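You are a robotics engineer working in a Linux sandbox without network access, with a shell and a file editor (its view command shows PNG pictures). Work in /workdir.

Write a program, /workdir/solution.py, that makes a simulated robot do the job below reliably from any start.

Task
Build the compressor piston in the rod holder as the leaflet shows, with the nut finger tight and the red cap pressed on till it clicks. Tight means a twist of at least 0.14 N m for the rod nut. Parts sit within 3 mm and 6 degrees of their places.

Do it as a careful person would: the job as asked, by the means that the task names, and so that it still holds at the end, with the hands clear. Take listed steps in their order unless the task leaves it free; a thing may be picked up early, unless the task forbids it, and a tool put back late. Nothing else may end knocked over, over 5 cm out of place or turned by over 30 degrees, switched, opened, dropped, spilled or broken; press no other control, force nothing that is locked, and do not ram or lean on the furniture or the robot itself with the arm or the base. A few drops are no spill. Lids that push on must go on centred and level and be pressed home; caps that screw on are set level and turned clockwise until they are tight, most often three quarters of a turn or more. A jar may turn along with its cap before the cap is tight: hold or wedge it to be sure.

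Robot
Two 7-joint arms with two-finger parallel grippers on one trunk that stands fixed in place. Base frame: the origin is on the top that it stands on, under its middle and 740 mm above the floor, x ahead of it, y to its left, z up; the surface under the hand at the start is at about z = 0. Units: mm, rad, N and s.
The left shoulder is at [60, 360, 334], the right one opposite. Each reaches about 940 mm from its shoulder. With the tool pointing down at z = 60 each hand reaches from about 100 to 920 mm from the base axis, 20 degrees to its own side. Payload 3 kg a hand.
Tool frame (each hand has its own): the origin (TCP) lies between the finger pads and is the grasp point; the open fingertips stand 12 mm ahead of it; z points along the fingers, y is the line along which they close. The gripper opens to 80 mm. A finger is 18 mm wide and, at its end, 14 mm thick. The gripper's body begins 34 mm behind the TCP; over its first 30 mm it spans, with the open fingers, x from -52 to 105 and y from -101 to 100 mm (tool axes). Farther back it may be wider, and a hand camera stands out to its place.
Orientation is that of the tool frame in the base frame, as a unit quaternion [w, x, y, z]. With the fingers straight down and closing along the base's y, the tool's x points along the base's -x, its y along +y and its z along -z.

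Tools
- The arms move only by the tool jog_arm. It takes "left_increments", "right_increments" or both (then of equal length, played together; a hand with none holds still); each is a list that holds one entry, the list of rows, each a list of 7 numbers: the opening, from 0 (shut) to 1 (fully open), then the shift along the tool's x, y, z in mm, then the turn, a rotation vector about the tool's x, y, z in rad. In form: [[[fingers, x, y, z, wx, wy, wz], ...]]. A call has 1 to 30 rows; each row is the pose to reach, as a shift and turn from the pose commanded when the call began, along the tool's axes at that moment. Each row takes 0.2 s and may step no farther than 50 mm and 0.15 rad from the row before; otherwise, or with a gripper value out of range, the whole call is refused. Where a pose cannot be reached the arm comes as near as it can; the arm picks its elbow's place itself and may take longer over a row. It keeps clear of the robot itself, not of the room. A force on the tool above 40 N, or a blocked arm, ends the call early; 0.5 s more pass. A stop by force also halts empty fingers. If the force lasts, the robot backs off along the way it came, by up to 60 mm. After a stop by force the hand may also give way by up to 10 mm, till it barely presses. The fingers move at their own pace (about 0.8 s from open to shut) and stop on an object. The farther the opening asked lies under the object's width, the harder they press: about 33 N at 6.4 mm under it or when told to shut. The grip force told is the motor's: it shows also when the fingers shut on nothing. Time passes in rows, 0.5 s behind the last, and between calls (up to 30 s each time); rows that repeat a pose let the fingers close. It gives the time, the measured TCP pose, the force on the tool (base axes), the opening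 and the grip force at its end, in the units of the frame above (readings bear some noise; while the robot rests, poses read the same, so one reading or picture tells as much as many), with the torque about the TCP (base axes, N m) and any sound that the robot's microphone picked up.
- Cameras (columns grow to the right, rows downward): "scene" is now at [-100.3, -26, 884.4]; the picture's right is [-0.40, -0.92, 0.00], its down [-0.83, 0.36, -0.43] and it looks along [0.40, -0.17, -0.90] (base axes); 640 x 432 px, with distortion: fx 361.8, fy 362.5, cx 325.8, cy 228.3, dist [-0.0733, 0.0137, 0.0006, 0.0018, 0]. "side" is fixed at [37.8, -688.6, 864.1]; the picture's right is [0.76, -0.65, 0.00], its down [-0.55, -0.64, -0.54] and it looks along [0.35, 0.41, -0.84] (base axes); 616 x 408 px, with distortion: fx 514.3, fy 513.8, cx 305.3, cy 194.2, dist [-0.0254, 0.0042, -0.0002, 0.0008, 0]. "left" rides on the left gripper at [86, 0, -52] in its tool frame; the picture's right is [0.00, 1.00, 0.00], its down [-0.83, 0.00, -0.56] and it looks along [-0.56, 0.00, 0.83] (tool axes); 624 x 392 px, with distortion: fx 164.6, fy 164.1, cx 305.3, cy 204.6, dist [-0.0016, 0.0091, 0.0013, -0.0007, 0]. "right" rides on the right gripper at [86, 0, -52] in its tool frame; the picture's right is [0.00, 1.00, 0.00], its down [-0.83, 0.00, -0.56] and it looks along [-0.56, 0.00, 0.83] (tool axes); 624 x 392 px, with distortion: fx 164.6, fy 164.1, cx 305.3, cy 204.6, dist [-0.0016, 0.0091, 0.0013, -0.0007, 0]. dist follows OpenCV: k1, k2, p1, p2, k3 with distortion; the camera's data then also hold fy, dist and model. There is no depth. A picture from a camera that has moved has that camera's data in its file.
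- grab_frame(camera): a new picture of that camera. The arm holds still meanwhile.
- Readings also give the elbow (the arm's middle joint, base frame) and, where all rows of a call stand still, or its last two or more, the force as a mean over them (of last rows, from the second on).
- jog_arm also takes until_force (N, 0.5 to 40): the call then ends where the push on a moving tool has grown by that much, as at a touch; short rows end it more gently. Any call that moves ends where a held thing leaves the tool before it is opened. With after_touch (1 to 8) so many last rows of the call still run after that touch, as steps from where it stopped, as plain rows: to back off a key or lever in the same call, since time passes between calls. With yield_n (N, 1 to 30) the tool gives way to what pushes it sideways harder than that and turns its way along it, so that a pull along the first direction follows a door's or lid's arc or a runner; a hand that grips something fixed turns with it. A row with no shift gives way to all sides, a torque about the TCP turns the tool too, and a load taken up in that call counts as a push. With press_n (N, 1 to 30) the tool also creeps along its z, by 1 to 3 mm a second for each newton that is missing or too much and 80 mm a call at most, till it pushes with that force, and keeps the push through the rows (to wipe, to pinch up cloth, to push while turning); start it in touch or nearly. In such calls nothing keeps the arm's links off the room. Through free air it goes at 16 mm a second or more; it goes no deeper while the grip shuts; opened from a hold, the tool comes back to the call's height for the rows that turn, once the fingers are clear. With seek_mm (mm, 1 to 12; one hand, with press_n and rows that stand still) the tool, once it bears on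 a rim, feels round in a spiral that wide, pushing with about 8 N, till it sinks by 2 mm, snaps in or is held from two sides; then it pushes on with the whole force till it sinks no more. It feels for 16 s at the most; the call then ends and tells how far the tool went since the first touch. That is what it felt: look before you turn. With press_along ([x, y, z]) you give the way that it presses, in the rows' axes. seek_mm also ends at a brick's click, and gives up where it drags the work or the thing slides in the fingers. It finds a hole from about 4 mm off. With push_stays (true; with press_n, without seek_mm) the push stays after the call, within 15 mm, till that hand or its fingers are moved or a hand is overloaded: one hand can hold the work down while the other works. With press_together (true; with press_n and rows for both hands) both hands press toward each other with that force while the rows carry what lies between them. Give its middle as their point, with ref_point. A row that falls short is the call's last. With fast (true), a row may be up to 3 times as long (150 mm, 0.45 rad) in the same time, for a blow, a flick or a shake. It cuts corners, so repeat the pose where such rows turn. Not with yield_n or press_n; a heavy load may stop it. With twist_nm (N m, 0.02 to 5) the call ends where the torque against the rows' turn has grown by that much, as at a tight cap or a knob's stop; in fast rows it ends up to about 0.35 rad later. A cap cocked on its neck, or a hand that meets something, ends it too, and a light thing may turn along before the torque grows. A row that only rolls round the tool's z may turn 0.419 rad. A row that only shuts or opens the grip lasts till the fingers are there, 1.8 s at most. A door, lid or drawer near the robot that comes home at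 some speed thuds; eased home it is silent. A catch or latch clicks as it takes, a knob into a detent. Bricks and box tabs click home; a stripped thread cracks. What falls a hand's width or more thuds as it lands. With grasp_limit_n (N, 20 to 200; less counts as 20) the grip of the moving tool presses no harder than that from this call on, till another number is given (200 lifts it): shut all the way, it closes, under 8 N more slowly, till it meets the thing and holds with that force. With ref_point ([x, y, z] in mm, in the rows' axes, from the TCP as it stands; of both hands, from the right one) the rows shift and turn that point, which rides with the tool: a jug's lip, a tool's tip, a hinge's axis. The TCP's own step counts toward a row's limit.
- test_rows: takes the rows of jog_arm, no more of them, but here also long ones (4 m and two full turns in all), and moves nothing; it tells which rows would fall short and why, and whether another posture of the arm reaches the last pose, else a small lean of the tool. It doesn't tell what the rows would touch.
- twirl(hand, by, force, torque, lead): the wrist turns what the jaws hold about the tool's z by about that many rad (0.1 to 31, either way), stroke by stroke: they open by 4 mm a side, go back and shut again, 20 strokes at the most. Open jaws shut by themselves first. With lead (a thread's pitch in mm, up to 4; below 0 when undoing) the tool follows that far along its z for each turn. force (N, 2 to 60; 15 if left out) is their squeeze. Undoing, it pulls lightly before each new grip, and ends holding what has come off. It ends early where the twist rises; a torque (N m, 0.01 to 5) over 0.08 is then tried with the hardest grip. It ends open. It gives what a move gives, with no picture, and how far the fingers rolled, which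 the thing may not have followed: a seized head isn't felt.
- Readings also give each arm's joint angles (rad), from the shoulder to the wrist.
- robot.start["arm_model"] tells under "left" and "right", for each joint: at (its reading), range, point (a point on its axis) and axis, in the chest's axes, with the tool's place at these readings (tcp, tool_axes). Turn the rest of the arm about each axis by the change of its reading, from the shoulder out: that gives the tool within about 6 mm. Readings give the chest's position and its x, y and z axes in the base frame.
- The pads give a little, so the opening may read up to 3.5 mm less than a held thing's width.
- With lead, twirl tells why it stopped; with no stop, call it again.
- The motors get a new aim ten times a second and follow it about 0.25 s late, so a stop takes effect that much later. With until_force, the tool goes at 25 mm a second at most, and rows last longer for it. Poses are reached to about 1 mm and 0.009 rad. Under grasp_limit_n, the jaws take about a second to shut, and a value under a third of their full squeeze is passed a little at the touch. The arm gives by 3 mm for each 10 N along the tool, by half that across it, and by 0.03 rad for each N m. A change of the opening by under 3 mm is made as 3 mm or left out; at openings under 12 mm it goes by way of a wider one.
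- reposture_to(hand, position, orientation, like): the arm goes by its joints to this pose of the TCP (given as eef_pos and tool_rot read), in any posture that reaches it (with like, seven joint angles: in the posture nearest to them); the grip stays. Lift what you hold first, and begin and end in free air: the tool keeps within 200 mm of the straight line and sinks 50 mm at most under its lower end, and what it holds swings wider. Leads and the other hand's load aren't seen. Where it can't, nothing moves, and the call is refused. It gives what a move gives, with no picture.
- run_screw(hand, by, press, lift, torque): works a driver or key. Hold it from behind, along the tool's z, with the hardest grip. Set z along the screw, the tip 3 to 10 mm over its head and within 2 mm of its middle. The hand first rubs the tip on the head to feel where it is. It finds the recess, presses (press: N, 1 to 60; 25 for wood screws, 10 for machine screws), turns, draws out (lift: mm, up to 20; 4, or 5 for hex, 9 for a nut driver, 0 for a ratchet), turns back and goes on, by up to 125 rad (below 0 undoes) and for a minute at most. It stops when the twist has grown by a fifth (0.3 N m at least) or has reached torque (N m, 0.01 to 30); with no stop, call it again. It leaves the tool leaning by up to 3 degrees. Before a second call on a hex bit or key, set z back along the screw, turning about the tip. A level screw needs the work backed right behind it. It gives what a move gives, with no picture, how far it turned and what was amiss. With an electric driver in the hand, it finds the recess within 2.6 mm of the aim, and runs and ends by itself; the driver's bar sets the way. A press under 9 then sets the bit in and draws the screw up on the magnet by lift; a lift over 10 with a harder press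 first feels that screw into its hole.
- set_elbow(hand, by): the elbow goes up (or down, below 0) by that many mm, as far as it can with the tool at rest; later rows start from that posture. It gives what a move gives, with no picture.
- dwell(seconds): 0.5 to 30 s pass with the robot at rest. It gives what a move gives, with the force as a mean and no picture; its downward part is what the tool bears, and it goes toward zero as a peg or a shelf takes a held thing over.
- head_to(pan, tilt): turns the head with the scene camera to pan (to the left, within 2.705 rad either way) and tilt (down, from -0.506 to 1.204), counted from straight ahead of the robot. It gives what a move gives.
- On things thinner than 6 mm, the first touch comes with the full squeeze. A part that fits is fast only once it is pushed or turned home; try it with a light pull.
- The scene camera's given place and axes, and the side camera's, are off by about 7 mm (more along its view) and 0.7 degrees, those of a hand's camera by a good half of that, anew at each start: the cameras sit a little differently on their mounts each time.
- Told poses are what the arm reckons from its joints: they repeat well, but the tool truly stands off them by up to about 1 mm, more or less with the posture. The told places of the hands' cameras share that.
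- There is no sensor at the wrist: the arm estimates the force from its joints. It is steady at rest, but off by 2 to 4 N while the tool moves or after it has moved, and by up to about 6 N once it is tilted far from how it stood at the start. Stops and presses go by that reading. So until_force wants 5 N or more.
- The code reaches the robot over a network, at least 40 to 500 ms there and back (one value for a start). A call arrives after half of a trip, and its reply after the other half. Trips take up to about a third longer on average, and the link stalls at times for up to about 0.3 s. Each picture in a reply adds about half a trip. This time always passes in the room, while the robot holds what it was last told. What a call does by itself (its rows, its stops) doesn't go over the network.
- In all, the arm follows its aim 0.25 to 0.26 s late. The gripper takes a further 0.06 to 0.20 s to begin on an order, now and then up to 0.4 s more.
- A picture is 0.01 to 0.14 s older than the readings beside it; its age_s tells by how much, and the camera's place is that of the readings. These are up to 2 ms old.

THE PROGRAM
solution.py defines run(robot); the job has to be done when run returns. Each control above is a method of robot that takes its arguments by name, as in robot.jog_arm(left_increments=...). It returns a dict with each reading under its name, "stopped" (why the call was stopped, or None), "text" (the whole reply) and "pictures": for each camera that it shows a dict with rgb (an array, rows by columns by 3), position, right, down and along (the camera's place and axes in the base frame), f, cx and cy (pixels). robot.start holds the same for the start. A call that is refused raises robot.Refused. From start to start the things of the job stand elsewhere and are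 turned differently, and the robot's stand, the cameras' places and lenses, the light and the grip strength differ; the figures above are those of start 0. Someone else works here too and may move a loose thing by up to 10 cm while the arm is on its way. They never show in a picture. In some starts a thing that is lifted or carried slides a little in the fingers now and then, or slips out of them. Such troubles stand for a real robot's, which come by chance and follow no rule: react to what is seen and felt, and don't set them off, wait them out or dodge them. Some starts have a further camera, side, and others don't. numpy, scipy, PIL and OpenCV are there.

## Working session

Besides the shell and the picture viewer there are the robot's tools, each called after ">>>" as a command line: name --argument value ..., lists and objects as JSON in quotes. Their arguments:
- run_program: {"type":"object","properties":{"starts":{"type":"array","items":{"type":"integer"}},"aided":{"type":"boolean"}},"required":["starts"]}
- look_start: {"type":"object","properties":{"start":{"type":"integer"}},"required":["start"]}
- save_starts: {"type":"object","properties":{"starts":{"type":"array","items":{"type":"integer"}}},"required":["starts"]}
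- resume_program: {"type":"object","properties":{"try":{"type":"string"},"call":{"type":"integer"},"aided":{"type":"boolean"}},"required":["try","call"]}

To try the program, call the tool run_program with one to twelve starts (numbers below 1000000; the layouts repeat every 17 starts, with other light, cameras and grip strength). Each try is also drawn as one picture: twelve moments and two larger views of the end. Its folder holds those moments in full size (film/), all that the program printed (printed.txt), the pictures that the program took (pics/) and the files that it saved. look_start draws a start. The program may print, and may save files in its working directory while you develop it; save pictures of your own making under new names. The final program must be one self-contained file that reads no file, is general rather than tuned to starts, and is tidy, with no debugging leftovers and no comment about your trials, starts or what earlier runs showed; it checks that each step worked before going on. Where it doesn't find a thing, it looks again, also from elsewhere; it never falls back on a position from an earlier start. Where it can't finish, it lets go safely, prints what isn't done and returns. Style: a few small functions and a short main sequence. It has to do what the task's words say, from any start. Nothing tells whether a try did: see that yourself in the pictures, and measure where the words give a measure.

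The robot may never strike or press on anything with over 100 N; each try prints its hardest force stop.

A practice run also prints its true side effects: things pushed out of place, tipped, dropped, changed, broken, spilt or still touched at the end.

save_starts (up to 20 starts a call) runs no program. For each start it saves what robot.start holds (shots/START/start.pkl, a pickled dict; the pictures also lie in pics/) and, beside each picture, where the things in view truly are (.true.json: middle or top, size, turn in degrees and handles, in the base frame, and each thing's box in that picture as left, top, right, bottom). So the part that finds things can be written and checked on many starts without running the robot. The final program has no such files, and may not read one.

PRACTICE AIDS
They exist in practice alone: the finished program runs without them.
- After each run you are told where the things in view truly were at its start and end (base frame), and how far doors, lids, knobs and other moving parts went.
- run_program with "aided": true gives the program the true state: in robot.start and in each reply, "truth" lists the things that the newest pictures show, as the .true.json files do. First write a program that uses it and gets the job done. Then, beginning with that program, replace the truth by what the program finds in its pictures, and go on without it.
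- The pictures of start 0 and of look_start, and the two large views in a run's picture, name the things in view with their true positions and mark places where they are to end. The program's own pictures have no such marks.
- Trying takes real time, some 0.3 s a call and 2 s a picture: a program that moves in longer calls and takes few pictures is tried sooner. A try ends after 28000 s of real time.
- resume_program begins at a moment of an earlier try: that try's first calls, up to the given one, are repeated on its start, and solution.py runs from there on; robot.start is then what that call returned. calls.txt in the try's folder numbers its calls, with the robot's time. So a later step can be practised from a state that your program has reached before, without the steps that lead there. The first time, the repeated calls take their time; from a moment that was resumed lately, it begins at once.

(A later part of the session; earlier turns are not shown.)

```bash
cd /workdir; cat dev/s3_motion.py
```

```text
# ---------------------------------------------------------------- the arm

SHOULDERS = {'left': np.array([60.0, 360, 334]), 'right': np.array([60.0, -360, 334])}
SIGNS = {'left': np.array([-1, 1, -1, 1, -1, 1, -1]), 'right': np.ones(7)}
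LINKS = np.array([(0, 0, 0), (0, 0, 0), (0, 0, 316), (82.5, 0, 0), (-82.5, 0, 384), (0, 0, 0), (-88, 0, 207)])
LOWEST = np.array([-2.862, -1.727, -2.862, 0.45, -2.862, -0.575, -3.647])
HIGHEST = np.array([2.862, 1.727, 2.862, 3.036, 2.862, 3.124, 2.076])
HOME = np.array([0.2, -0.35, 0, 2.2, 0, 1.3, -0.2])
BALLS = np.array(  # the arm as spheres: link, x, y, z, radius
    [(0, 0, 0, -290, 80), (0, 0, 0, -200, 65), (0, 0, -20, -130, 60), (0, 0, -60, -60, 58), (0, 0, -65, 0, 62),
     (1, 0, 65, 0, 62), (1, 0, 55, 70, 58), (1, 0, 0, 140, 60), (2, 0, 0, -100, 60), (2, 40, 35, -45, 58),
     (2, 82.5, 55, 0, 58), (3, 0, -55, 0, 58), (3, -45, -35, 50, 58), (3, -82.5, 0, 110, 60), (4, 0, 0, -220, 60),
     (4, 0, 45, -160, 45), (4, 0, 80, -110, 36), (4, 0, 85, -60, 36), (4, 0, 75, 0, 54), (5, 0, 0, 0, 54),
     (5, -45, 0, 0, 50), (5, -88, 0, -35, 48), (5, -88, 0, 25, 47), (6, 0, 0, -140, 46), (6, -42, -42, -140, 30),
     (6, 0, 0, -105, 34), (6, -40, 0, -66, 21), (6, 92, 0, -64, 21)]
    + [(6, x, y, z, r) for y in range(-81, 82, 27) for x, z, r in ((0, -56, 26), (-14, -92, 24), (14, -92, 24))])
MAST = np.c_[np.linspace((10, 0, 0), (-100, 0, 885), 12), np.full(12, 60)]
WALL = Block(1000, 0, 450, 0, 0, 300, 2000)
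CARRY = 255  # height of the tool from which a held part clears the rod


def frames(side, joints):
    """Origin and axes of each link; the last is the tool."""
    joints = joints * SIGNS[side]
    origin, axes, found = SHOULDERS[side], np.eye(3), []
    for k, link in enumerate(LINKS):
        origin = origin + axes @ link
        axes = axes @ turn(1 if k % 2 else 2, joints[..., k])
        found.append((origin, axes))
    return found


def spheres(side, joints, balls):
    links = frames(side, joints)
    return np.stack([links[int(b[0])][0] + links[int(b[0])][1] @ b[1:4] for b in balls], -2)


def follow(side, joints, paths):
    """The joint angles with which the arm follows each path, and by how much it falls short."""
    joints, trail, short = np.tile(joints, (len(paths), 1)), [], 0
    for poses in np.swapaxes(paths, 0, 1):
        for _ in range(2):
            links = frames(side, joints)
            tool, axes = links[-1]
            twist = Rotation.from_matrix(attitude(poses[:, 3], poses[:, 4]) @ axes.transpose(0, 2, 1)).as_rotvec()
            error = np.c_[(poses[:, :3] - tool) / 300, twist]
            pivots = [a[:, :, 1 if k % 2 else 2] * SIGNS[side][k] for k, (_, a) in enumerate(links)]
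            jacobian = np.stack([np.c_[np.cross(a, tool - o) / 300, a] for a, (o, _) in zip(pivots, links)], -1)
            weights = np.linalg.solve(jacobian @ jacobian.transpose(0, 2, 1) + 1e-4 * np.eye(6), error[..., None])
            joints = joints + np.clip((weights * jacobian).sum(1), -0.5, 0.5)
        trail.append(joints)
        short = np.maximum(short, np.linalg.norm(error, axis=1))
    return np.stack(trail, 1), short


class Arm:
    def __init__(self, robot, side):
        self.robot, self.side, self.opening, self.pose = robot, side, 80.0, np.zeros(5)
        self.other, self.way_in, self.bumps, self.sounds = 'left' if side == 'right' else 'right', None, [], ''
        self.mount, self.holder = np.zeros(6), None  # its camera's true seat, and the holder's place by its reckoning
        self.read(robot.start)

    def read(self, reply, trust=1.0):
        """Take in a reply, and draw the pose believed to be commanded toward the measured one."""
        self.reply = reply
        self.position = np.array(reply[self.side + '_eef_pos'])
        self.axes = Rotation.from_quat(np.roll(reply[self.side + '_tool_rot'], -1)).as_matrix()
        self.joints = np.array(reply[self.side + '_joint angles'])
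        self.width = reply[self.side + '_gripper_width']
        self.sounds += reply.get('heard') or ''
        if trust < 1:
            place, axes = self.pose[:3], attitude(*self.pose[3:])
            twist = Rotation.from_matrix(self.axes @ axes.T).as_rotvec()
            self.aim = place + trust * (self.position - place), Rotation.from_rotvec(trust * twist).as_matrix() @ axes
        else:
            yaw = self.pose[3] + wrap(np.arctan2(-self.axes[0, 1], self.axes[1, 1]) - self.pose[3])
            lean = np.arctan2(-self.axes[:2, 2] @ heading(yaw), -self.axes[2, 2])
            self.pose, self.aim = np.r_[self.position, yaw, lean], (self.position, self.axes)

    def look(self):
        return Picture(self.robot.grab_frame(camera=self.side)['pictures'][self.side], self.mount)

    def path(self, corners, step, swing):
        """Poses from corner to corner, on arcs round the shoulder; works on many routes at once."""
        corners, shoulder = np.array(corners, float), SHOULDERS[self.side][:2]
        x, y = np.moveaxis(corners[..., :2] - shoulder, -1, 0)
        corners[..., 0], corners[..., 1] = np.hypot(x, y), np.unwrap(np.arctan2(y, x))
        legs = []
        for a, b in zip(np.moveaxis(corners, -2, 0), np.moveaxis(corners, -2, 0)[1:]):
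            change = np.moveaxis(b - a, -1, 0)
            length = np.linalg.norm([change[0], change[1] * np.maximum(a, b)[..., 0], change[2]], axis=0)
            count = int(max(length.max() / step, np.hypot(*change[3:]).max() / swing)) + 1
            legs.append(np.linspace(a, b, count + 1, axis=-2)[..., 1:, :])
        poses = np.concatenate(legs, -2)
        poses[..., :2] = shoulder + poses[..., :1] * np.moveaxis(heading(poses[..., 1]), 0, -1)
        return poses

    def rows(self, poses):
        place, axes = self.aim
        turns = Rotation.from_matrix(axes.T @ attitude(poses[:, 3], poses[:, 4])).as_rotvec()
        rows = np.c_[np.full(len(poses), self.opening / 80), (poses[:, :3] - place) @ axes, turns]
        return {self.side + '_increments': [rows.tolist()]}

    def move(self, *corners, step=40, **options):
        """Go through these poses; tell why the arm stopped before the last, or None."""
        poses = self.path([self.pose, *corners], step, 0.125)
        poses = np.r_[poses, poses[-1:]]
        for part in np.array_split(poses, len(poses) // 24 + 1):
            reply = self.robot.jog_arm(**self.rows(part), **options)
            self.pose = part[-1]
            short = np.linalg.norm(reply[self.side + '_eef_pos'] - self.pose[:3]) > 8
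            if reply['stopped'] or short:
                self.read(reply)
                return reply['stopped'] or 'it fell short'
            self.read(reply, 0.3)
        return None

    def go(self, *corners, watch=False, **options):
        """Go through these poses or fail; with `watch`, later routes shun the pose at which the arm meets something."""
        stop = self.move(*corners, **options)
        if stop and watch and 'left the tool' not in stop:
            self.bumps.append(self.pose)
        if stop:
            raise Trouble('the arm stopped: ' + stop)

    def grip(self, opening):
        self.opening = opening
        self.move(self.pose)

    def rise(self, z=CARRY, step=40):
        if self.pose[2] < z - 1:
            self.go(at_height(self.pose, z), step=step)

    def touch_down(self, pose, near, depth, force=8):
        """Go down through a pose till the tool bears, slowest from `near` over it; tell how high over it that was."""
        heights = np.r_[near:near - 14:-1, near - 14:-depth:-2.5]
        self.move(*(pose + [0, 0, z, 0, 0] for z in heights[heights > -depth]), step=6, until_force=force)
        return self.position[2] - pose[2]

    def strain(self, routes, blocks):
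        """How near each route comes to the joints' limits, the robot and the room; infinite if it is barred."""
        paths = self.path(routes, 70, 0.25)
        joints, short = follow(self.side, self.joints, paths)
        slack = np.minimum(joints - LOWEST, HIGHEST - joints).min(-1)
        cost = np.full(len(routes), np.inf)
        able = (short < 0.08) & (slack.min(1) > 0.02)
        for bump in self.bumps:
            able &= np.hypot(np.linalg.norm(paths[..., :3] - bump[:3], axis=-1), 80 * wrap(paths[..., 3] - bump[3])).min(1) > 45
        if not able.any():
            return cost
        joints, slack = joints[able], slack[able]
        fingers = [(6, x, side * (self.opening / 2 + 7), z, 8) for side in (-1, 1) for x in (-4, 4) for z in (6, -15)]
        balls = np.r_[BALLS, fingers]
        centres, radii = spheres(self.side, joints, balls), balls[:, 4]
        room = np.min([(distance_to(block, centres[:, :, 8:]) - radii[8:]).min((1, 2)) for block in blocks], 0)
        others = np.c_[spheres(self.other, np.array(self.reply[self.other + '_joint angles']), BALLS), BALLS[:, 4] + 20]
        fixed = np.r_[MAST, others[:12]]
        gaps = [(np.linalg.norm(centres[:, :, 8:] - b[:3], axis=-1) - radii[8:] - b[3]).min((1, 2)) for b in fixed]
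        gaps += [(np.linalg.norm(centres[:, :, 18:] - centres[:, :, k:k + 1], axis=-1) - radii[18:] - radii[k]).min((1, 2))
                 for k in range(8)]
        robot = np.min(gaps + [centres[:, :, 8:23, 2].min((1, 2)) - 100], 0)
        lack = np.maximum(0, [2 - room / 12, 1 - robot / 50, 1 - slack.min(1) / 0.4, 1 - slack[:, -1] / 0.7])
        travel = np.abs(np.diff(joints, axis=1)).sum((1, 2)) + 2 * np.abs(joints[:, -1, 2])
        cost[able] = np.where((room > 3) & (robot > 10), (lack ** 2).sum(0) + 0.03 * travel, np.inf)
        return cost

    def reaches(self, route):
        poses = self.path(route, 70, 0.25)
        poses = poses[np.unique(np.linspace(0, len(poses) - 1, 30).round().astype(int))]
        return 'every row is in reach' in self.robot.test_rows(**self.rows(poses))['text']

    def go_home(self):
        """Unwind the arm, high over the table."""
        outward = self.pose[:2] - SHOULDERS[self.side][:2]
        inward = outward * min(0, 560 / np.linalg.norm(outward) - 1)
        self.move(at_height(self.pose, max(self.pose[2], 400)) + np.r_[inward, 0, 0, 0])
        place, axes = frames(self.side, HOME)[-1]
        orientation = np.roll(Rotation.from_matrix(axes).as_quat(), 1)
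        with suppress(self.robot.Refused):
            self.read(self.robot.reposture_to(hand=self.side, position=place.tolist(), orientation=orientation.tolist(),
                                              like=HOME.tolist()))

    def choose(self, routes, blocks, penalties=0.0, limit=np.inf):
        """The best of these routes from where the tool is; None if all are barred."""
        routes = np.array([[self.pose, *route] for route in routes])
        cost = self.strain(routes, blocks) + penalties
        return next((routes[k, 1:] for k in np.argsort(cost)[:6] if cost[k] < limit and self.reaches(routes[k])), None)

    def crossings(self, route):
        """The ways over the table to a route's start: turning left or right; low, high, or coming in from outside."""
        swing = wrap(route[0, 3] - self.pose[3])
        outward = route[0, :2] - SHOULDERS[self.side][:2]
        for way in (swing, swing - np.copysign(2 * np.pi, swing)):
            goals = route + [0, 0, 0, self.pose[3] + way - route[0, 3], 0]
            for z, out in ((CARRY, 0), (CARRY + 100, 0), (CARRY, 140)):
                ends = np.array([self.pose, goals[0] + np.r_[outward * out / np.linalg.norm(outward), 0, 0, 0]])
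                yield [*at_height(ends, np.maximum(ends[:, 2], z)), *goals]

    def leave(self):
        """Go up to the carrying height, the way that the tool came down."""
        way_in, self.way_in = self.way_in, None
        if way_in is not None and self.pose[2] < 95:
            self.go(at_height(self.pose, max(self.pose[2], way_in[2, 2])), np.r_[way_in[1, :3], self.pose[3:]])
        self.rise()

    def approach(self, choices, blocks, penalties=0.0):
        """Cross over to the first pose of the best of these routes, and return that route."""
        self.leave()
        penalties = np.repeat(penalties + np.zeros(len(choices)), 6)
        for limit in (3, np.inf):
            route = self.choose([way for c in np.array(choices) for way in self.crossings(c)], blocks, penalties, limit)
            if route is not None:
                self.way_in = route
                self.go(*route[:3], watch=True)
                return route[2:]
            if limit < np.inf:
                self.go_home()
        raise NoWay('the hand finds no way there')

    def park(self, blocks):
        """Swing out of the way of the other arm."""
        shoulder = SHOULDERS[self.side][:2]
        outward = np.sign(shoulder[1])
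        self.approach([[pose_at(shoulder + 440 * heading(outward), 430, outward * yaw)] for yaw in (0, 0.8, 1.6)], blocks)
```

```bash
cd /workdir; cat dev/s4_job.py
```

```text
# ---------------------------------------------------------------- the bench

# Parts in the leaflet's order: kind, and the foot's place along the holder and its height once it is seated.
Member = namedtuple('Member', 'kind x z')
STEPS = [Member(*step) for step in (
    ('rod', 0, 10), ('bottom plate', 0, 80), ('rider band', 0, 88), ('ring carrier', 0, 100), ('scraper ring', 0, 105),
    ('ring carrier', 0, 113.5), ('sealing ring', 0, 118.5), ('ring carrier', 0, 127), ('sealing ring', 0, 132),
    ('band carrier', 0, 140), ('rider band', 0, 145), ('dowel pin', -17, 145), ('dowel pin', 17, 145),
    ('top plate', 0, 157), ('washer', 0, 167), ('nut', 0, 171), ('cap', 0, 186))]
IN_RACK = [Member('rod', 0, 10), Member('dowel pin', 50, 10), Member('dowel pin', 80, 10), Member('washer', 112, 18)]
ROUNDS = {'rider band': (23, 28), 'scraper ring': (22, 28), 'sealing ring': (22, 28), 'nut': (5, 10), 'cap': (0, 9)}
EYE = (86, 0, -52)  # the camera in the tool frame
YAWS = np.radians(np.arange(-180, 180, 15))
Part = namedtuple('Part', 'kind where slot', defaults=(None,))


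def blocks_of(shape, where):
    return [Block(*placed(np.array([p.x, 0, p.top]), where), *(
        (0, where[3], p.length / 2, p.width / 2) if p.sides == 4 else (p.length / 2,))) for p in shape if p.solid]


def seat_of(member, where):
    """Where a member is, in an assembly that stands at `where`."""
    return np.r_[placed(np.array([member.x, 0, member.z]), where), where[3:]]


class Bench:
    """What is known of the table: the fixtures, the loose parts and the parts already built in."""

    def __init__(self, arms, middle):
        self.near, self.far = arms  # the arm on the holder's side, and the one that helps where that cannot reach
        self.arm, self.middle, self.surveys = self.far, middle, 0
        self.fixed = [WALL, Block(580, 0, 270, 0, 0, 140, 2000)]
        self.loose, self.built, self.visited = [], [], []
        self.stack = self.rack = None

    def blocks(self, stack=True):
        blocks = self.fixed + [block for part in self.loose for block in blocks_of(SHAPES[part.kind], part.where)]
        if stack and self.built:
            blocks += blocks_of(assembly(self.built[:11] + self.built[13:]), self.stack)
        return blocks

    def work_with(self, arm):
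        if arm is not self.arm:
            self.arm.park(self.blocks())
            arm.read(self.arm.reply)
            self.arm = arm
            if arm.holder is not None:
                self.stack = np.r_[arm.holder[:3], self.stack[3:]]

    def view(self, place, offset, z, yaw, lean):
        """A picture from a height and an offset beside a place, with about this yaw."""
        poses = [[pose_at(place[:2] + turn(2, a)[:2, :2] @ offset, z, a, lean, EYE)] for a in YAWS]
        self.arm.approach(poses, self.blocks(), 2 * wrap(YAWS - yaw) ** 2)
        return self.arm.look()

    def overview(self):
        """Pictures of the whole table, from other places each time."""
        x, y = ((340, 0), (300, 70), (380, -70))[self.surveys % 3]
        self.surveys += 1
        self.work_with(self.near)
        return [self.view((x, self.middle + y + side * 210), (0, 0), 430, 0, 0.35) for side in (1, 0, -1)]

    def calibrate(self, holder, pictures):
        """Learn from the empty holder how the working arm's camera sits on its mount, and where the holder is."""
        views = ((-30, 0), 170, 0, 0.72), ((30, 60), 260, -1.5, 0.72), ((-30, -40), 170, 1.5, 0.72), ((-130, 0), 160, 0, 0)
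        pictures = pictures + [self.view(holder, *view) for view in views]
        found = fit(pictures, SHAPES['holder'], holder, [10, 10, 0, 0.05, 0], 14, np.repeat([4, 0.01], 3))
        note('holder', found.where, found.share); note('mount', self.arm.mount * [1, 1, 1, 1e3, 1e3, 1e3])
        self.stack = self.arm.holder = found.where

    def survey(self):
        """Find holder, leaflet, rack and parts, and calibrate both hands."""
        for _ in range(3):
            pictures = self.overview()
            plan = Plan(pictures, self.middle)
            scores, (holder, rack, leaflet) = zip(
                plan.oblong('holder', 110, 60, np.arange(-np.pi, 0, 0.08)),
                plan.oblong('cream', 164, 63, np.arange(-np.pi, 0, 0.08)),
                plan.oblong('cream', 420, 30, np.arange(-2.1, -1, 0.03), open_behind=True))
            note('fixtures', np.array(scores, float), holder, rack, leaflet)
            if min(scores) > 0.4:
                break
        else:
            raise Trouble('holder, rack and leaflet were not all found')
        behind = heading(leaflet[3] + np.pi / 2)
        self.fixed = [WALL] + blocks_of(SHAPES['holder'], holder) + [
            Block(*(leaflet[:2] + behind * (d + 85)), (d + 25) * 1.8, 0, leaflet[3], 215, 105) for d in range(0, 150, 25)]
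        ends = [np.r_[rack[:2] - 52 * heading(yaw), 0, yaw, 0] for yaw in (rack[3], rack[3] + np.pi)]
        self.loose = [Part('rod', seat_of(IN_RACK[0], end)) for end in ends]
        self.calibrate(holder, pictures)
        fits = [fit(pictures, SHAPES['rack'] + assembly(IN_RACK), end, [10, 10, 0, 0.05, 0], 5) for end in ends]
        note('rack', *[x for f in fits for x in f])
        self.rack = max(fits, key=lambda f: f.score).where
        self.fixed += blocks_of(SHAPES['rack'], self.rack)
        self.list_parts(pictures)
        self.work_with(self.far)
        self.calibrate(self.stack, [self.view(self.stack, (0, side * 150), 430, 0, 0.35) for side in (-1, 1)])

    def list_parts(self, pictures):
        plan, wanted = Plan(pictures, self.middle), [step.kind for step in STEPS[len(self.built):]]
        self.loose = [Part(slot.kind, seat_of(slot, self.rack), slot) for slot in IN_RACK if slot.kind in wanted]
        self.loose += [Part(kind, np.r_[place, 0, 0, 0]) for kind, size in ROUNDS.items()
                       for place, _ in plan.rounds(kind, *size)]
        faces = sorted((plate_face(pictures, place) for place, _ in plan.rounds('plate', 9, 25)), key=lambda f: f[1])
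        plain, holed = [w for holes, _, w in faces if not holes], [w for holes, _, w in faces[::-1] if holes]
        for places, first, rest in ((plain, 'bottom plate', 'ring carrier'), (holed, 'band carrier', 'top plate')):
            self.loose += [Part(first if first in wanted and not k else rest, where) for k, where in enumerate(places)]
        for p in self.loose: note('  loose', *p[:2])

    def free_places(self):
        """Some places with room round them, clear of the holder and the near arm's base, and handy for the working arm."""
        places = np.array([(x, self.middle + y, 0) for x in range(220, 421, 20) for y in range(-320, 321, 20)])
        blocks = self.blocks() + [Block(*self.stack[:2], 1, 80), Block(*SHOULDERS[self.near.side][:2], 1, 220)]
        room = np.min([distance_to(block, places) for block in blocks], 0)
        return places[np.argsort(np.abs(places - SHOULDERS[self.arm.side])[:, 1] / 20 - np.minimum(room, 60))[:4]]

    def reluctance(self, part):
        """Parts near the holder are taken first; those by the arm's base, or where the hand has been, come last."""
        base, holder, *visits = (np.linalg.norm(part.where[:2] - place[:2])
                                 for place in (SHOULDERS[self.near.side], self.stack, *self.visited))
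        return holder + 1000 * (base < 200) + 2000 * sum(visit < 10 for visit in visits)

    def claim(self, kind, afresh):
        """Strike a part of this kind off the list, looking round again if need be."""
        for looks in range(3):
            if looks or afresh:
                self.list_parts(self.overview())
            part = min((part for part in self.loose if part.kind == kind), key=self.reluctance, default=None)
            if part:
                self.loose = [other for other in self.loose if other is not part and other.kind != 'rod']
                self.visited.append(part.where)
                return part
        raise Trouble('it is nowhere to be seen')


# ---------------------------------------------------------------- the job

# How a part is taken: the tool's leans, the point of the tool that comes onto the part's axis, that point's height
# over the part's foot, the fingers' opening before and their opening with the part between them.
Hold = namedtuple('Hold', 'leans point height opening width')
STEEP, GENTLE, UPRIGHT, CORNER = (0.72, 0.82, 0.9), (0.45, 0.65, 0.85), (0, 0.25, 0.5), (-8, 0, 11)
HOLDS = {
    'rod': Hold((0,), (0, 0, 0), 156, 44, 11.5),
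    'bottom plate': Hold(STEEP[:1], CORNER, 13, 66, 45.1),
    'ring carrier': Hold(STEEP, CORNER, 8, 66, 40.8),
    'band carrier': Hold(STEEP, CORNER, 10, 66, 45.1),
    'top plate': Hold(STEEP[:2], CORNER, 3.5, 70, 53),
    'rider band': Hold(STEEP[:2], CORNER, 4, 72, 55),
    'scraper ring': Hold(STEEP[:2], CORNER, 3, 72, 55),
    'sealing ring': Hold(STEEP[:2], CORNER, 3, 72, 55),
    'dowel pin': Hold((0,), (-3.5, 0, 0), 25.5, 20, 4.9),
    'washer': Hold(GENTLE, (-7, 0, 11), 2.6, 40, 22.5),
    'nut': Hold(GENTLE, (-6, 0, 11), 4.5, 36, 18.4),
    'cap': Hold(GENTLE, (-6, 0, 11), 5, 36, 18.1),
}
KEYED = ('rod', 'band carrier', 'top plate')  # these go in two ways round only
SOLID = ('rod', 'dowel pin', 'cap')  # all others have the rod through them
ROD_TOP = 195
RIMS = {'rod': 44, 'dowel pin': 157}  # heights of the holes that these go into
THREAD_START = 182  # height of the nut's foot before it is turned
ABOVE = 225  # height of the tool from which the empty fingers clear the rod
SHIFTS = [(*(r * heading(k * 2 * np.pi / n)), 0) for r, n in ((0, 1), (1.8, 6), (3.4, 12)) for k in range(n)]
TWISTS = [(0, 0, sign * angle) for angle in np.arange(1, 9) * 0.05 for sign in (1, -1)]
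# A part in the hand: its foot in the tool frame, its yaw less the tool's, and the lean at which it is level.
Held = namedtuple('Held', 'foot yaw lean')


class Errand:
    """One part's way from the table to its seat."""

    def __init__(self, bench, step):
        self.bench, self.step, self.kind, self.hold = bench, step, step.kind, HOLDS[step.kind]
        self.held = None  # how the part sits in the fingers
        self.way_back = None  # the poses by which it was last taken up
        self.high = None  # how far over its seat it rests, if it is on the stack
        self.claims, self.tight = 0, False

    @property
    def arm(self):
        return self.bench.arm

    def seat(self):
        """Only a pin's seat is taken from where the stack was last seen; all other parts are centred on the holder."""
        return seat_of(self.step, self.bench.stack if self.step.x else self.arm.holder)

    def leans(self):
        """The leans with which the part can be seated; low on the rod, the camera would meet it at steeper ones."""
        return self.hold.leans if self.step.z >= 100 else self.hold.leans[:1]

    def yaws_at_stack(self):
        """Only a pin is so near the rod that the hand has to come from one side."""
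        if self.kind != 'dowel pin':
            return YAWS
        return self.bench.stack[3] + np.pi * (self.step.x > 0) + np.array([0, -0.25, 0.25])

    def spot(self, part, span, tolerance):
        """Measure the part, or the rack that it stands in, from where the camera is."""
        bench = self.bench
        if part.slot:
            found = fit([self.arm.look()], SHAPES['rack'] + assembly([part.slot]), bench.rack, [3, 3, 0, 0.03, 0], 4)
            bench.rack = found.where
            found = found._replace(where=seat_of(part.slot, bench.rack))
        else:
            found = locate([self.arm.look()], self.kind, part.where, span)
        note('  spot', self.kind, found.where, found.share, np.linalg.norm(found.where[:2] - part.where[:2]))
        if found.share < 0.25 or np.linalg.norm(found.where[:2] - part.where[:2]) > tolerance:
            raise Trouble('it is not where it was')
        return part._replace(where=found.where)

    def way_down(self, part, yaw, lean):
        middle = placed(np.array([0, 0, self.hold.height]), part.where)
        grasp = pose_at(middle, middle[2], yaw, lean, self.hold.point)
        return [at_height(grasp, grasp[2] + 42 if self.high is None else ABOVE), grasp]

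    def reach_for(self, part, yaws):
        """Bring a hand over the part: the near one if it can, and if at all possible with a lean that suits the seat."""
        bench, leans = self.bench, self.leans()
        options = [(bench.near, leans), (bench.far, leans)]
        if not part.slot and self.high is None:
            options += [(bench.far, UPRIGHT), (bench.near, UPRIGHT)]
        for arm, leans in options:
            bench.work_with(arm)
            arm.opening = self.hold.opening
            with suppress(NoWay):
                choices = [self.way_down(part, yaw, lean) for lean in leans for yaw in yaws]
                penalties = np.repeat(np.arange(len(leans)) / 2, len(yaws))
                return arm.approach(choices, bench.blocks(stack=self.high is None), penalties)[0, 3:]
        raise NoWay('neither hand can get at it')

    def pick(self):
        """Take the part up, looking at it again on the way down."""
        if self.high is None:
            self.claims += 1
            part, yaws = self.bench.claim(self.kind, afresh=self.claims > 1), YAWS
        else:
            part, yaws = Part(self.kind, self.seat() + [0, 0, self.high, 0, 0]), self.yaws_at_stack()
        yaw, lean = self.reach_for(part, yaws)
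        arm, hold = self.arm, self.hold
        part = self.spot(part, 10, 14)
        if self.kind == 'nut':
            yaw += wrap(part.where[3] + np.pi / 2 - yaw, np.pi / 3)
        over, grasp = self.way_down(part, yaw, lean)
        arm.go(over)
        arm.go(grasp, step=10, until_force=10)
        part = self.spot(part, 3, 5)
        over, grasp = self.way_down(part, yaw, lean)
        arm.go(grasp)
        arm.grip(0)
        note('  width', arm.width)
        self.check_grip()
        self.held = Held(hold.point + attitude(0, lean).T @ [0, 0, -hold.height], part.where[3] - yaw, lean)
        self.way_back, self.high = [over, grasp], None
        arm.go(over, step=10)
        if lean not in self.leans():
            places = [Part(self.kind, np.r_[place, 0, 0]) for place in self.bench.free_places()]
            self.set_down([self.way_down(place, yaw, lean) for place in places for yaw in YAWS])
            raise Trouble('it had to be moved out of a tight spot')

    def check_grip(self):
        if abs(self.arm.width - self.hold.width) > 2:
            raise Trouble('it is not between the fingers')

    def gauge(self):
        """Feel on the holder's top how far the rod hangs out of the fingers."""
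        arm = self.arm
        slide = arm.touch_down(at_height(arm.pose, RIMS['rod'] + self.held.foot[2]), 7, 7)
        note('  gauge', slide)
        self.held = self.held._replace(foot=self.held.foot + [0, 0, slide])
        arm.rise(arm.pose[2] + 20)

    def aim(self):
        """See how the part now sits in the fingers or, for a pin, where its hole is."""
        arm, bench, picture, lean = self.arm, self.bench, self.arm.look(), self.arm.pose[4]
        self.check_grip()
        if self.kind == 'dowel pin':
            hole = [disc(RIMS[self.kind], RIMS[self.kind], 6.8, self.step.x)]
            found = fit([picture], hole, np.r_[arm.holder[:3], bench.stack[3:]], [1, 1, 0, 0.3, 0], 10)
            note('  goal', found.where - arm.holder, found.share)
            bench.stack = found.where
            return
        guess = np.r_[attitude(0, lean) @ self.held.foot, self.held.yaw, 0]
        spread = [2, 0.5, 3, 0.1 * (self.kind in SYMMETRY), 0]
        found = fit([picture.seen_from(np.r_[arm.position, arm.pose[3:]])], SHAPES[self.kind], guess, spread, 4)
        note('  held', found.where - guess, found.share)
        if found.share > 0.25:
            self.held = Held(attitude(0, lean).T @ np.r_[found.where[:2], guess[2]], found.where[3], self.held.lean)

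    def way_to_seat(self, yaw):
        """The poses well over the rim that the part has to pass, just over that rim, and on the seat."""
        goal, rim = self.seat(), RIMS.get(self.kind, ROD_TOP)
        heights = 85 if self.kind == 'rod' else ROD_TOP + 20, rim + 7, THREAD_START if self.kind == 'nut' else goal[2]
        return [pose_at(goal, z, yaw, self.held.lean, self.held.foot) for z in heights]

    def lower(self, yaw):
        """Lower the part till it bears; where it catches, lift it a little and try close by."""
        arm = self.arm
        arm.go(*self.way_to_seat(yaw)[:2], step=15)
        arm.read(arm.reply)
        for x, y, twist in SHIFTS[:7] + TWISTS * (self.kind in ('rod', 'top plate')) + SHIFTS[7:]:
            seated = self.way_to_seat(yaw + twist)[-1] + [x, y, 0, 0, 0]
            high = arm.touch_down(seated, arm.pose[2] - seated[2], 6)
            note('  lower', np.array([x, y, twist]), arm.position - seated[:3], arm.reply['stopped'])
            self.check_grip()
            if high < 5.5:
                return
            arm.rise(arm.pose[2] + 3)
        if self.kind == 'rod':
            self.held = self.held._replace(yaw=self.held.yaw + np.pi / 4)
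        if self.kind in SOLID or self.step.z + high > 178:
            raise Trouble('it does not go down onto its seat')

    def place(self):
        """Bring the part over its seat, put it down and let go."""
        arm, bench, keyed = self.arm, self.bench, self.kind in KEYED
        yaws = bench.stack[3] - self.held.yaw + np.array([0, np.pi]) if keyed else self.yaws_at_stack()
        aside = {'rod': 19, 'dowel pin': 35}.get(self.kind, 70)
        routes = [[back_off(way[0], aside), *way] for way in map(self.way_to_seat, yaws)]
        yaw = arm.approach(routes, bench.blocks(stack=False))[0, 3]
        if self.kind == 'rod':
            self.gauge()
        self.aim()
        if keyed:
            yaw += wrap(bench.stack[3] - self.held.yaw - yaw, np.pi)
        self.lower(yaw)
        if self.kind == 'cap':
            arm.move(arm.pose - [0, 0, 10, 0, 0], step=2, until_force=18)
        if self.kind == 'top plate':
            error = wrap(arm.holder[3] - self.held.yaw - arm.pose[3], np.pi)
            note('  align', error)
            arm.go(at_height(self.way_to_seat(arm.pose[3] + error)[-1], arm.pose[2]))
            bench.stack = arm.holder
        self.let_go()

    def let_go(self):
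        self.held = None
        self.arm.grip(self.hold.opening)
        self.arm.leave()

    def tighten(self):
        """Take the nut from above and turn it down its thread till the twist rises."""
        arm, z = self.arm, THREAD_START if self.high is None else self.step.z + self.high
        arm.opening = self.hold.opening
        routes = [[pose_at(self.seat(), height, yaw) for height in (ABOVE, z + 15)] for yaw in YAWS]
        arm.go(arm.approach(routes, self.bench.blocks(stack=False))[-1], step=6, until_force=10)
        for _ in range(3):
            angle = np.clip((arm.position[2] - self.step.z - 12.5) * 2 * np.pi / 1.75, 3, 20)
            arm.read(arm.robot.twirl(hand=arm.side, by=float(angle), lead=1.75, torque=0.25))
            note('  twirl', arm.position, arm.reply['stopped'])
            if arm.reply['stopped']:
                break
        self.tight = 'twist' in (arm.reply['stopped'] or '')
        self.let_go()

    def deliver(self):
        if self.kind != 'nut' or self.high is None:
            if not self.held:
                self.pick()
            self.place()
        if self.kind == 'nut':
            self.tighten()

    def recover(self):
        """After a mishap, keep hold of the part only if it is still between the fingers."""
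        if self.held:
            self.arm.grip(0)
        if not self.held or abs(self.arm.width - self.hold.width) > 2:
            self.let_go()

    def is_seated(self):
        """Press on the part's top with the fingertips, and feel whether it is there and all the way down."""
        arm, hold, slanted = self.arm, HOLDS[self.kind], self.kind not in ('rod', 'dowel pin')
        if self.held or self.way_back is None:
            return False
        top = self.step.z + max(prism.top for prism in SHAPES[self.kind])
        tip = (-9 if slanted else hold.point[0], 0, 12)
        touches = [pose_at(self.seat(), top, yaw, 0.72 * slanted, tip) for yaw in self.yaws_at_stack()]
        arm.opening = 0 if self.kind in SOLID else max(hold.width - 6, 15)
        touch = arm.approach([[at_height(t, CARRY), t] for t in touches], self.bench.blocks(stack=False))[-1]
        high = arm.touch_down(touch, 6, 9, 25 if self.kind == 'cap' else 8)
        note('  pat', high, arm.reply['stopped'], arm.sounds)
        arm.leave()
        self.high = high if high > -2.5 else None
        return -2.5 < high < 1.8 and (self.tight or self.kind != 'nut')

    def set_down(self, routes):
        self.arm.touch_down(self.arm.approach(routes, self.bench.blocks(stack=len(routes) > 1))[-1], 8, 3)
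        self.let_go()


def build_in(bench, step):
    """Get one part onto its seat, going on from wherever a mishap leaves it."""
    errand = Errand(bench, step)
    note('STEP', *step)
    for _ in range(10):
        try:
            errand.deliver()
        except Trouble as trouble:
            print(f'{step.kind}: {trouble}')
            note('TROUBLE', trouble)
            errand.recover()
        if errand.is_seated():
            bench.built.append(step)
            return
    if errand.held:
        errand.set_down([errand.way_back])
    raise Trouble(f'the {step.kind} could not be seated')


def find_holder(robot, arms):
    """The holder's rough place from the head's camera; if it does not show, with the arms aside and the head turned."""
    picture = robot.start['pictures']['scene']
    for pan in (0.4, -0.4, 0.0, None):
        score, where = Plan([Picture(picture, np.zeros(6))], 0).oblong('holder', 110, 60, np.radians([-120, -90, -60, 0]))
        if score > 0.4:
            return where
        if pan is None:
            raise Trouble('the rod holder is nowhere to be seen')
        for arm in arms:
            arm.park([WALL])
        robot.head_to(pan=pan, tilt=1.12)
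        picture = robot.grab_frame(camera='scene')['pictures']['scene']


def run(robot):
    steps, arms = list(STEPS), [Arm(robot, 'right'), Arm(robot, 'left')]
    try:
        middle = find_holder(robot, arms)[1]
        bench = Bench(arms if middle < 0 else arms[::-1], middle)
        bench.survey()
        while steps:
            build_in(bench, steps[0])
            steps.pop(0)
        bench.arm.rise(330)
        print('The piston is built' + ('.' if 'snap' in bench.arm.sounds else ', but the cap was not heard to click.'))
    except Trouble as trouble:
        print(f'Stopped: {trouble}. Not built in: {", ".join(step.kind for step in steps) or "nothing"}.')
```

```bash
cd /workdir; cp solution.py dev/old/solution_x3.py; dev/mk; cat dev/shim.py dev/x3.py dev/lg dev/shw.py dev/tr.py dev/slips.py /tmp/ed.py; ls runs | tail -30
```

```text
1035 solution.py


# ---- development only: logs every call and keeps every picture
import pickle as _pickle, traceback as _tb, time as _time
class _Log:
    def __init__(s, robot):
        s.robot = robot; s.start = robot.start; s.Refused = robot.Refused; s.n = 0; s.f = open('log.txt', 'w'); s.last = robot.start
        _pickle.dump({k: v for k, v in robot.start.items()}, open('start.pkl', 'wb'))
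    def __getattr__(s, name):
        def call(**kw):
            s.n += 1
            side = kw.get('hand') or (kw.get('camera') if kw.get('camera') in ('left', 'right') else 'left' if 'left_increments' in kw else 'right')
            extra = {k: (np.round(v, 2).tolist() if isinstance(v, (list, float)) else v) for k, v in kw.items() if 'incr' not in k and k not in ('position', 'orientation', 'hand')}
            who = '/'.join(f.name for f in _tb.extract_stack()[:-1] if 'solution' in f.filename and f.name not in ('run', 'move', '<listcomp>', '<lambda>', '_run'))
            try: r = getattr(s.robot, name)(**kw)
            except s.Refused as e:
                s.n -= 1
                print('REFUSED', name, side, extra, e, file=s.f, flush=True); raise
            if name == 'grab_frame':
                l = s.last
                _pickle.dump(dict(pic=r['pictures'][kw['camera']], p=np.array(l[side + '_eef_pos']), R=Rotation.from_quat(np.roll(l[side + '_tool_rot'], -1)).as_matrix(), w=l[side + '_gripper_width'], truth=r.get('truth'), who=who), open('p%03d.pkl' % s.n, 'wb'))
                print(s.n, 'PIC', who, file=s.f, flush=True)
            elif 'time' in r and side + '_eef_pos' in r:
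                s.last = r
                known = ('time', 'left_', 'right_', 'chest', 'head', 'left joints', 'right joints', 'stops so', 'stopped in')
                rest = [l for l in r['text'].split('\n') if not l.startswith(known)]
                print(s.n, name, side[0], who, 't', r['time'], 'p', r[side + '_eef_pos'], 'w', r[side + '_gripper_width'], 'F', r[side + '_ft_force'],
                      'q', np.round(r[side + '_joint angles'], 2).tolist(), extra or '', ' | '.join(rest), file=s.f, flush=True)
            elif 'every row is in reach' not in r['text']: print(s.n, name, extra, r['text'][:300], file=s.f, flush=True)
            return r
        return call
_run = run
def note(*a):
    print(*[np.round(x, 2).tolist() if isinstance(x, (np.ndarray, float, np.floating)) else x for x in a], file=_LOG.f, flush=True)
def run(robot):
    global _LOG
    _LOG = _Log(robot); t = _time.process_time()
    _run(_LOG)
    print('robot time', _LOG.last['time'], 'calls', _LOG.n, 'cpu', round(_time.process_time() - t))

import random
def _drop(arm, corners, row=None):
    poses = arm.path([arm.pose, *corners], 40 if row is None else 10, 0.125)[:28]
    k = random.randrange(len(poses)) if row is None else row
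    poses = poses[:k + 2]
    rows = arm.rows(poses); R = rows[arm.side + '_increments'][0]
    for r in R[k:]: r[0] = min(1, (arm.width + 12) / 80)
    arm.read(arm.robot.jog_arm(**rows)); arm.opening = min(80, arm.width); arm.robot.dwell(seconds=2)
def _run(robot):
    arms = [Arm(robot, 'right'), Arm(robot, 'left')]
    random.seed(int(robot.start['left_eef_pos'][1] * 10))
    middle = find_holder(robot, arms)[1]
    bench = Bench(arms if middle < 0 else arms[::-1], middle)
    bench.survey()
    for kind, low in (('dowel pin', 1), ('dowel pin', 0), ('washer', random.random() < .5), ('nut', 0), ('cap', 0), ('ring carrier', 0), ('ring carrier', 0), ('band carrier', 0), ('rod', 0)):
        step = next(s for s in STEPS if s.kind == kind); e = Errand(bench, step); note('STEP', *step)
        try:
            part = min((p for p in bench.loose if p.kind == kind), key=bench.reluctance); bench.loose = [p for p in bench.loose if p is not part]
            bench.claim = lambda *a, **k: part
            e.pick(); arm = bench.arm
            if low:
                arm.go(arm.pose - [0, 0, 15, 0, 0]); _drop(arm, [arm.pose + [0, 0, 40, 0, 0]], 0)
            else:
                arm.leave(); goal = back_off(pose_at(bench.stack, CARRY, arm.pose[3], arm.pose[4]), 70)
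                _drop(arm, [goal])
            arm.leave()
        except Exception as t: print(kind, repr(t)); bench.arm.grip(70)
    pictures = bench.overview()
    truth = {}
    for n in range(robot.n - 12, robot.n + 1):
        try: truth.update({(t['name'], tuple(t['centre'])): t for t in _pickle.load(open('p%03d.pkl' % n, 'rb'))['truth']})
        except FileNotFoundError: pass
    for t in truth.values():
        if t['tilt'] > 3 or t['name'] in ('rod washer', 'dowel pin', 'thread cap', 'rod nut'): print(t['name'], t['centre'], t['yaw'], t['tilt'])
        if t['name'] in ('rod washer', 'dowel pin', 'thread cap', 'rod nut', 'piston rod'):
            for yaw in (0.5, -1.2):
                try:
                    bench.arm.opening = 36
                    bench.arm.approach([[pose_at(t['centre'], 75, a, 0)] for a in YAWS], bench.blocks() + [Block(*t['centre'][:2], 40, 20)], 2 * wrap(YAWS - yaw) ** 2); bench.arm.look(); note('VIEW', robot.n, t['name'], t['centre'])
                except Trouble as e: print(t['name'], e)
#!/bin/bash
# lg RUN [from-pattern]: the notes of a run
sed -n "/${2:-.}/,\$p" /workdir/runs/$1*/log.txt | grep -vE "^[0-9]+ |loose" | sed 's/stopped in row [0-9]* ([a-z]* hand): //; s/the force on the tool changed by as much as was asked.*/F/; s/; the commanded pose.*//' | cut -c1-150
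"""shw.py RUN n n n: pictures of a run side by side"""
from lib import *
import sys
d=glob.glob('/workdir/runs/'+sys.argv[1]+'*')[0]
ims=[pickle.load(open(d+'/p%03d.pkl'%int(n),'rb'))['pic']['rgb'] for n in sys.argv[2:]]
import numpy as np
from PIL import Image
rows=[np.hstack(ims[k:k+2]+[np.zeros_like(ims[0])]*(2-len(ims[k:k+2]))) for k in range(0,len(ims),2)]
Image.fromarray(np.vstack(rows)).save('/workdir/v/shw.png')
"""tr.py RUN NAME [first last]: truth of a thing in each picture, beside the tool pose"""
from lib import *
import sys
d=glob.glob('/workdir/runs/'+sys.argv[1]+'*')[0]; lo,hi=(int(sys.argv[3]),int(sys.argv[4])) if len(sys.argv)>3 else (0,9999)
for f in sorted(glob.glob(d+'/p[0-9]*.pkl')):
    n=int(f.split('/p')[-1][:-4])
    if lo<=n<=hi:
        i=pickle.load(open(f,'rb')); R=i['R']; yaw=np.degrees(np.arctan2(-R[0,1],R[1,1]))
        print(n,i['who'][-22:],i['p'],round(yaw,1),'w',i['w'],[(t['centre'],t['yaw'],t['tilt']) for t in i['truth'] if sys.argv[2] in t['name']])
import glob,re,sys
for f in sorted(glob.glob('/workdir/runs/0[2-9]*/log.txt')+glob.glob('/workdir/runs/1*/log.txt')):
    L=open(f).read().split('\n'); n=0; tg=0; step=''
    for l in L:
        if l.startswith('STEP'): n+=1; step=l[5:]
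        k=re.match(r'(\d+) jog_arm \w (\S+) t ([\d.]+) p (\[.*?\])',l)
        if k: m=k
        if k and m[2].endswith('pick/grip'): tg=float(m[3])
        if l.startswith('TROUBLE') and 'left the tool' in l: print(f.split('/')[-2],n,step,'call',m[1],m[2][-28:],'dt %.1f'%(float(m[3])-tg),m[4])
        if l.startswith('TROUBLE') and 'not where' in l: print(f.split('/')[-2],n,step,'MOVED')
import re
def sub(f,a,b):
    s=open(f).read(); assert s.count(a)==1,(f,a,s.count(a)); open(f,'w').write(s.replace(a,b))
def between(f,a,b,new):
    s=open(f).read(); i=s.index(a); j=s.index(b,i+1); open(f,'w').write(s[:i]+new+s[j:])
M='/workdir/dev/s3_motion.py'; J='/workdir/dev/s4_job.py'; V='/workdir/dev/s2_vision.py'; G='/workdir/dev/s1_geom.py'; S='/workdir/dev/shim.py'
021_start42
021_start50
022_start51
022_start52
023_start52
024_start51
024_start53
024_start54
025_start55
025_start56
025_start57
025_start58
025_start59
025_start60
026_start56
026_start60
027_start60
027_start61
027_start63
027_start68
028_start60
028_start61
028_start63
028_start69
028_start71
028_start73
029_start70
029_start72
029_start74
029_start75
```

```bash
cd /workdir; cat dev/lib.py; cat dev/plan.py; cat dev/py
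```

```text
import pickle, glob, time
for _f in ('s1_geom','s2_vision','s3_motion'): exec(compile(open(f'/workdir/dev/{_f}.py').read(),_f,'exec'))
from cam import save
from lp import hcat, vcat
np.set_printoptions(precision=2,suppress=True,linewidth=200)
def P(path, mount=None):
    d=pickle.load(open(path,'rb')); p=Picture(d['pic'], np.zeros(6) if mount is None else mount); p.info=d; return p
def overlay(p, items, k=4, pad=12, box=None):
    """items: (shape, where)"""
    px=[p.project(placed(p.edges_of(sh,w),w)) for sh,w in items]; a=np.concatenate(px).ravel()
    x0,x1,y0,y1=box or (max(0,int(a.real.min())-pad),min(624,int(a.real.max())+pad),max(0,int(a.imag.min())-pad),min(392,int(a.imag.max())+pad))
    im=cv2.resize(p.data['rgb'][y0:y1,x0:x1],None,fx=k,fy=k,interpolation=cv2.INTER_CUBIC)
    for (sh,w),e in zip(items,px):
        st=p.match(placed(p.edges_of(sh,w),w),0)[3]
        for z,s in zip(e.mean(1),st):
            if abs(z)<2000: cv2.circle(im,(int(((z.real-x0+.5)*k-.5)*8),int(((z.imag-y0+.5)*k-.5)*8)),9,(0,255,0) if s>0.4 else (255,0,0),-1,cv2.LINE_AA,3)
    return im[::-1,::-1].copy()
import re
def runlog(d):
    L=open(d+'/log.txt').read(); m=np.array(eval(re.search(r'^mount (\[.*\])',L,re.M).group(1)))/[1,1,1,1e3,1e3,1e3] if '\nmount' in L else np.array(eval(re.search(r'^holder .* (\[.*\])',L,re.M).group(1)))
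    return L,m
def tool_pose(p):
    R=p.info['R']; yaw=np.arctan2(-R[0,1],R[1,1]); return np.r_[p.info['p'],yaw,np.arctan2(-R[:2,2]@heading(yaw),-R[2,2])]
"""planner offline: best cost for every pick of every layout"""
from fake import *
from truths import things
import sys
note=lambda *a:None
exec(open('/workdir/dev/s2_vision.py').read()); exec(open('/workdir/dev/s4_job.py').read())
NAME={'rod washer':'washer','rod nut':'nut','thread cap':'cap','piston rod':'rod'}
def bench_of(s):
    T=things(s); A=s in (0,5,14); side='right' if A else 'left'; hy=-180 if A else 220
    r=Fake(s); arm=Arm(r,side); far=Arm(r,arm.other)
    b=Bench([arm,far],hy); b.work_with(arm); b.holder=b.stack=arm.holder=far.holder=np.array([360,hy,0,-np.pi/2,0.])
    leaf=next((t for t in T if t['name']=='leaflet'),None)
    yaw=np.radians(leaf['yaw']) if leaf else -np.pi/2; c=np.array(leaf['centre'][:2]) if leaf else np.array([580,hy-200 if A else -70.])
    behind=heading(yaw+np.pi/2); foot=c-behind*97
    rod=next(t for t in T if t['name']=='piston rod'); b.rack=np.r_[rod['centre'][:2],0,np.radians(rod['yaw']),0]
    b.fixed=[WALL]+blocks_of(SHAPES['holder'],b.holder)+[Block(*(foot+behind*(d+85)),(d+25)*1.8,0,yaw,215,105) for d in range(0,150,25)]+blocks_of(SHAPES['rack'],b.rack)
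    b.loose=[Part(m.kind,seat_of(m,b.rack),m) for m in IN_RACK]
    for t in T:
        k=NAME.get(t['name'],t['name'])
        if k in SHAPES and k not in ('rod','dowel pin','washer'): b.loose.append(Part(k,np.r_[t['centre'][:2],0,0,0.]))
    return b
CAPS={9:(284,206),12:(294,220),5:(414,-282),7:(432,208),0:(346,-278)}
def try_layout(s):
    b=bench_of(s); out=[]; r=b.arm.robot
    if s in CAPS: b.loose.append(Part('cap',np.r_[CAPS[s],0,0,0.]))
    class Seen(Exception): pass
    costs=[]
    ch=Arm.choose
    def choose(self,routes,blocks,penalties=0.0,limit=np.inf):
        route=ch(self,routes,blocks,penalties,limit)
        if route is not None: costs.append(self.last[[np.allclose(r,route) for r in routes].index(True)])
        return route
    stn=Arm.strain
    def strain(self,*a): self.last=stn(self,*a); return self.last
    Arm.strain=strain; Arm.choose=choose; Arm.look=lambda self:None
    b.overview(); b.work_with(b.far)
    for v in [((0,-150),430,0,0.35),((0,150),430,0,0.35),((-30, 0), 170, 0, 0.72), ((30, 60), 260, -1.5, 0.72), ((-30, -40), 170, 1.5, 0.72), ((-130, 0), 160, 0, 0)]: b.view(b.stack,*v)
    out.append('cal %.1f'%max(costs))
    for st in STEPS:
        e=Errand(b,st); costs.clear()
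        if not any(p.kind==st.kind for p in b.loose): out.append('?'); b.built.append(st); continue
        part=b.claim(st.kind,False)
        try:
            yaw,lean=e.reach_for(part,YAWS); arm=b.arm; hold=e.hold
            e.held=Held(hold.point + attitude(0, lean).T @ [0, 0, -hold.height], part.where[3] - yaw, lean); e.way_back=1
            if lean not in e.leans():
                pl=[Part(e.kind, np.r_[place, 0, 0]) for place in b.free_places()]; e.set_down([e.way_down(q,y,lean) for q in pl for y in YAWS])
                out.append('(%s%.2f %.1f)'%('F' if arm is b.far else '',lean,max(costs))); costs.clear()
                yaw,lean=e.reach_for(pl[0],YAWS); arm=b.arm; e.held=Held(hold.point + attitude(0, lean).T @ [0, 0, -hold.height], - yaw, lean)
            e.aim=lambda:None; e.check_grip=lambda:None; e.lower=lambda yaw:None
            e.place()
            if st.kind=='nut': r.twirl=lambda **k:r.reply(); e.tighten()
            e.is_seated(); out.append(('F' if arm is b.far else '')+'%.1f'%max(costs))
        except Trouble as t: out.append('X:'+'/'.join(f.name for f in __import__('traceback').extract_tb(t.__traceback__)[1:]))
        b.built.append(st)
    Arm.choose=ch; Arm.strain=stn
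    print(s,' '.join(out),'homes',r.homes,flush=True)
if __name__=='__main__':
  for s in map(int,sys.argv[1:]): try_layout(s)
#!/bin/bash
PYTHONPATH=$PYTHONPATH:/workdir/dev exec python "$@"
```

```bash
cd /workdir; (time dev/py dev/plan.py 0 1 2 3 4 5 6 7 8) > /tmp/p1.txt 2>&1 & (cd /workdir; time dev/py dev/plan.py 9 10 11 12 13 14 15 16) > /tmp/p2.txt 2>&1; wait; cat /tmp/p1.txt /tmp/p2.txt
```

```text
0 cal 1.0 1.1 0.7 0.4 0.2 1.4 0.2 1.8 0.2 1.6 0.4 0.6 2.0 2.0 0.7 1.7 F2.9 1.9 homes 4
1 cal 2.2 1.3 2.4 0.2 0.6 0.2 0.5 0.3 0.7 0.1 0.3 0.2 1.9 2.1 0.4 1.7 1.3 ? homes 3
2 cal 2.3 1.3 0.4 0.1 1.4 0.2 0.4 0.3 1.4 0.2 0.3 0.3 2.0 2.1 0.3 1.7 1.2 ? homes 3
3 cal 1.2 1.4 0.4 0.2 1.8 0.4 1.7 0.7 1.0 2.5 0.4 0.2 1.9 2.0 0.3 1.7 3.1 ? homes 4
4 cal 2.2 1.3 0.5 0.2 1.7 0.2 0.6 0.8 0.9 0.1 0.2 0.2 2.0 2.1 0.4 1.7 1.1 ? homes 2
5 cal 1.0 1.1 0.9 1.0 0.3 0.7 0.5 1.4 0.1 1.6 0.5 0.5 2.4 2.0 0.3 1.7 (F0.25 2.8) 0.9 (0.00 2.9) 1.0 homes 10
6 cal 2.1 1.3 0.8 0.1 1.1 0.2 0.3 0.2 1.4 0.1 0.3 0.1 2.5 2.3 0.5 1.8 1.5 ? homes 1
7 cal 2.1 1.3 0.5 0.2 1.9 0.2 1.8 0.5 1.3 0.1 0.2 0.2 2.1 2.2 0.3 1.8 1.1 2.7 homes 4
8 cal 2.1 1.3 2.1 0.2 1.3 0.2 1.5 0.4 1.4 0.2 0.4 0.2 2.2 2.2 0.3 1.7 1.2 ? homes 2

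real	2m57.071s
user	2m54.712s
sys	0m1.282s
9 cal 2.0 1.4 (F0.00 2.4) 0.1 0.1 1.2 0.2 1.6 0.3 1.3 0.1 0.3 0.2 2.0 2.1 0.4 1.7 2.4 1.2 homes 5
10 cal 1.2 1.4 0.6 0.1 0.7 0.5 1.4 1.3 0.8 0.6 0.5 2.7 2.1 2.0 0.6 1.9 1.3 ? homes 2
11 cal 1.2 1.3 1.5 0.2 0.2 0.3 0.7 0.5 1.1 0.2 0.2 0.2 1.9 2.0 0.4 1.7 1.2 0.2 homes 2
12 cal 2.1 1.3 (F0.00 1.4) 0.2 0.1 0.5 0.2 1.9 0.2 1.3 0.1 0.5 0.2 2.3 2.4 0.4 1.7 1.1 3.1 homes 4
13 cal 2.3 1.3 0.5 0.2 1.0 0.2 1.6 0.2 1.2 1.4 0.7 0.1 2.2 2.3 0.6 1.7 1.1 ? homes 2
14 cal 1.0 1.1 0.7 1.0 0.2 2.2 1.6 0.4 0.2 1.8 0.5 0.8 1.9 2.0 0.3 1.7 F1.6 ? homes 5
15 cal 1.2 1.3 1.2 0.1 0.4 0.4 2.3 0.4 1.0 0.2 0.8 0.3 2.1 2.1 0.6 2.0 0.8 ? homes 2
16 cal 2.1 1.3 0.4 0.2 1.7 0.2 0.6 0.2 ? 0.2 0.4 0.2 2.0 2.1 0.3 1.7 1.4 0.3 homes 1

real	2m35.895s
user	2m33.957s
sys	0m0.945s
```

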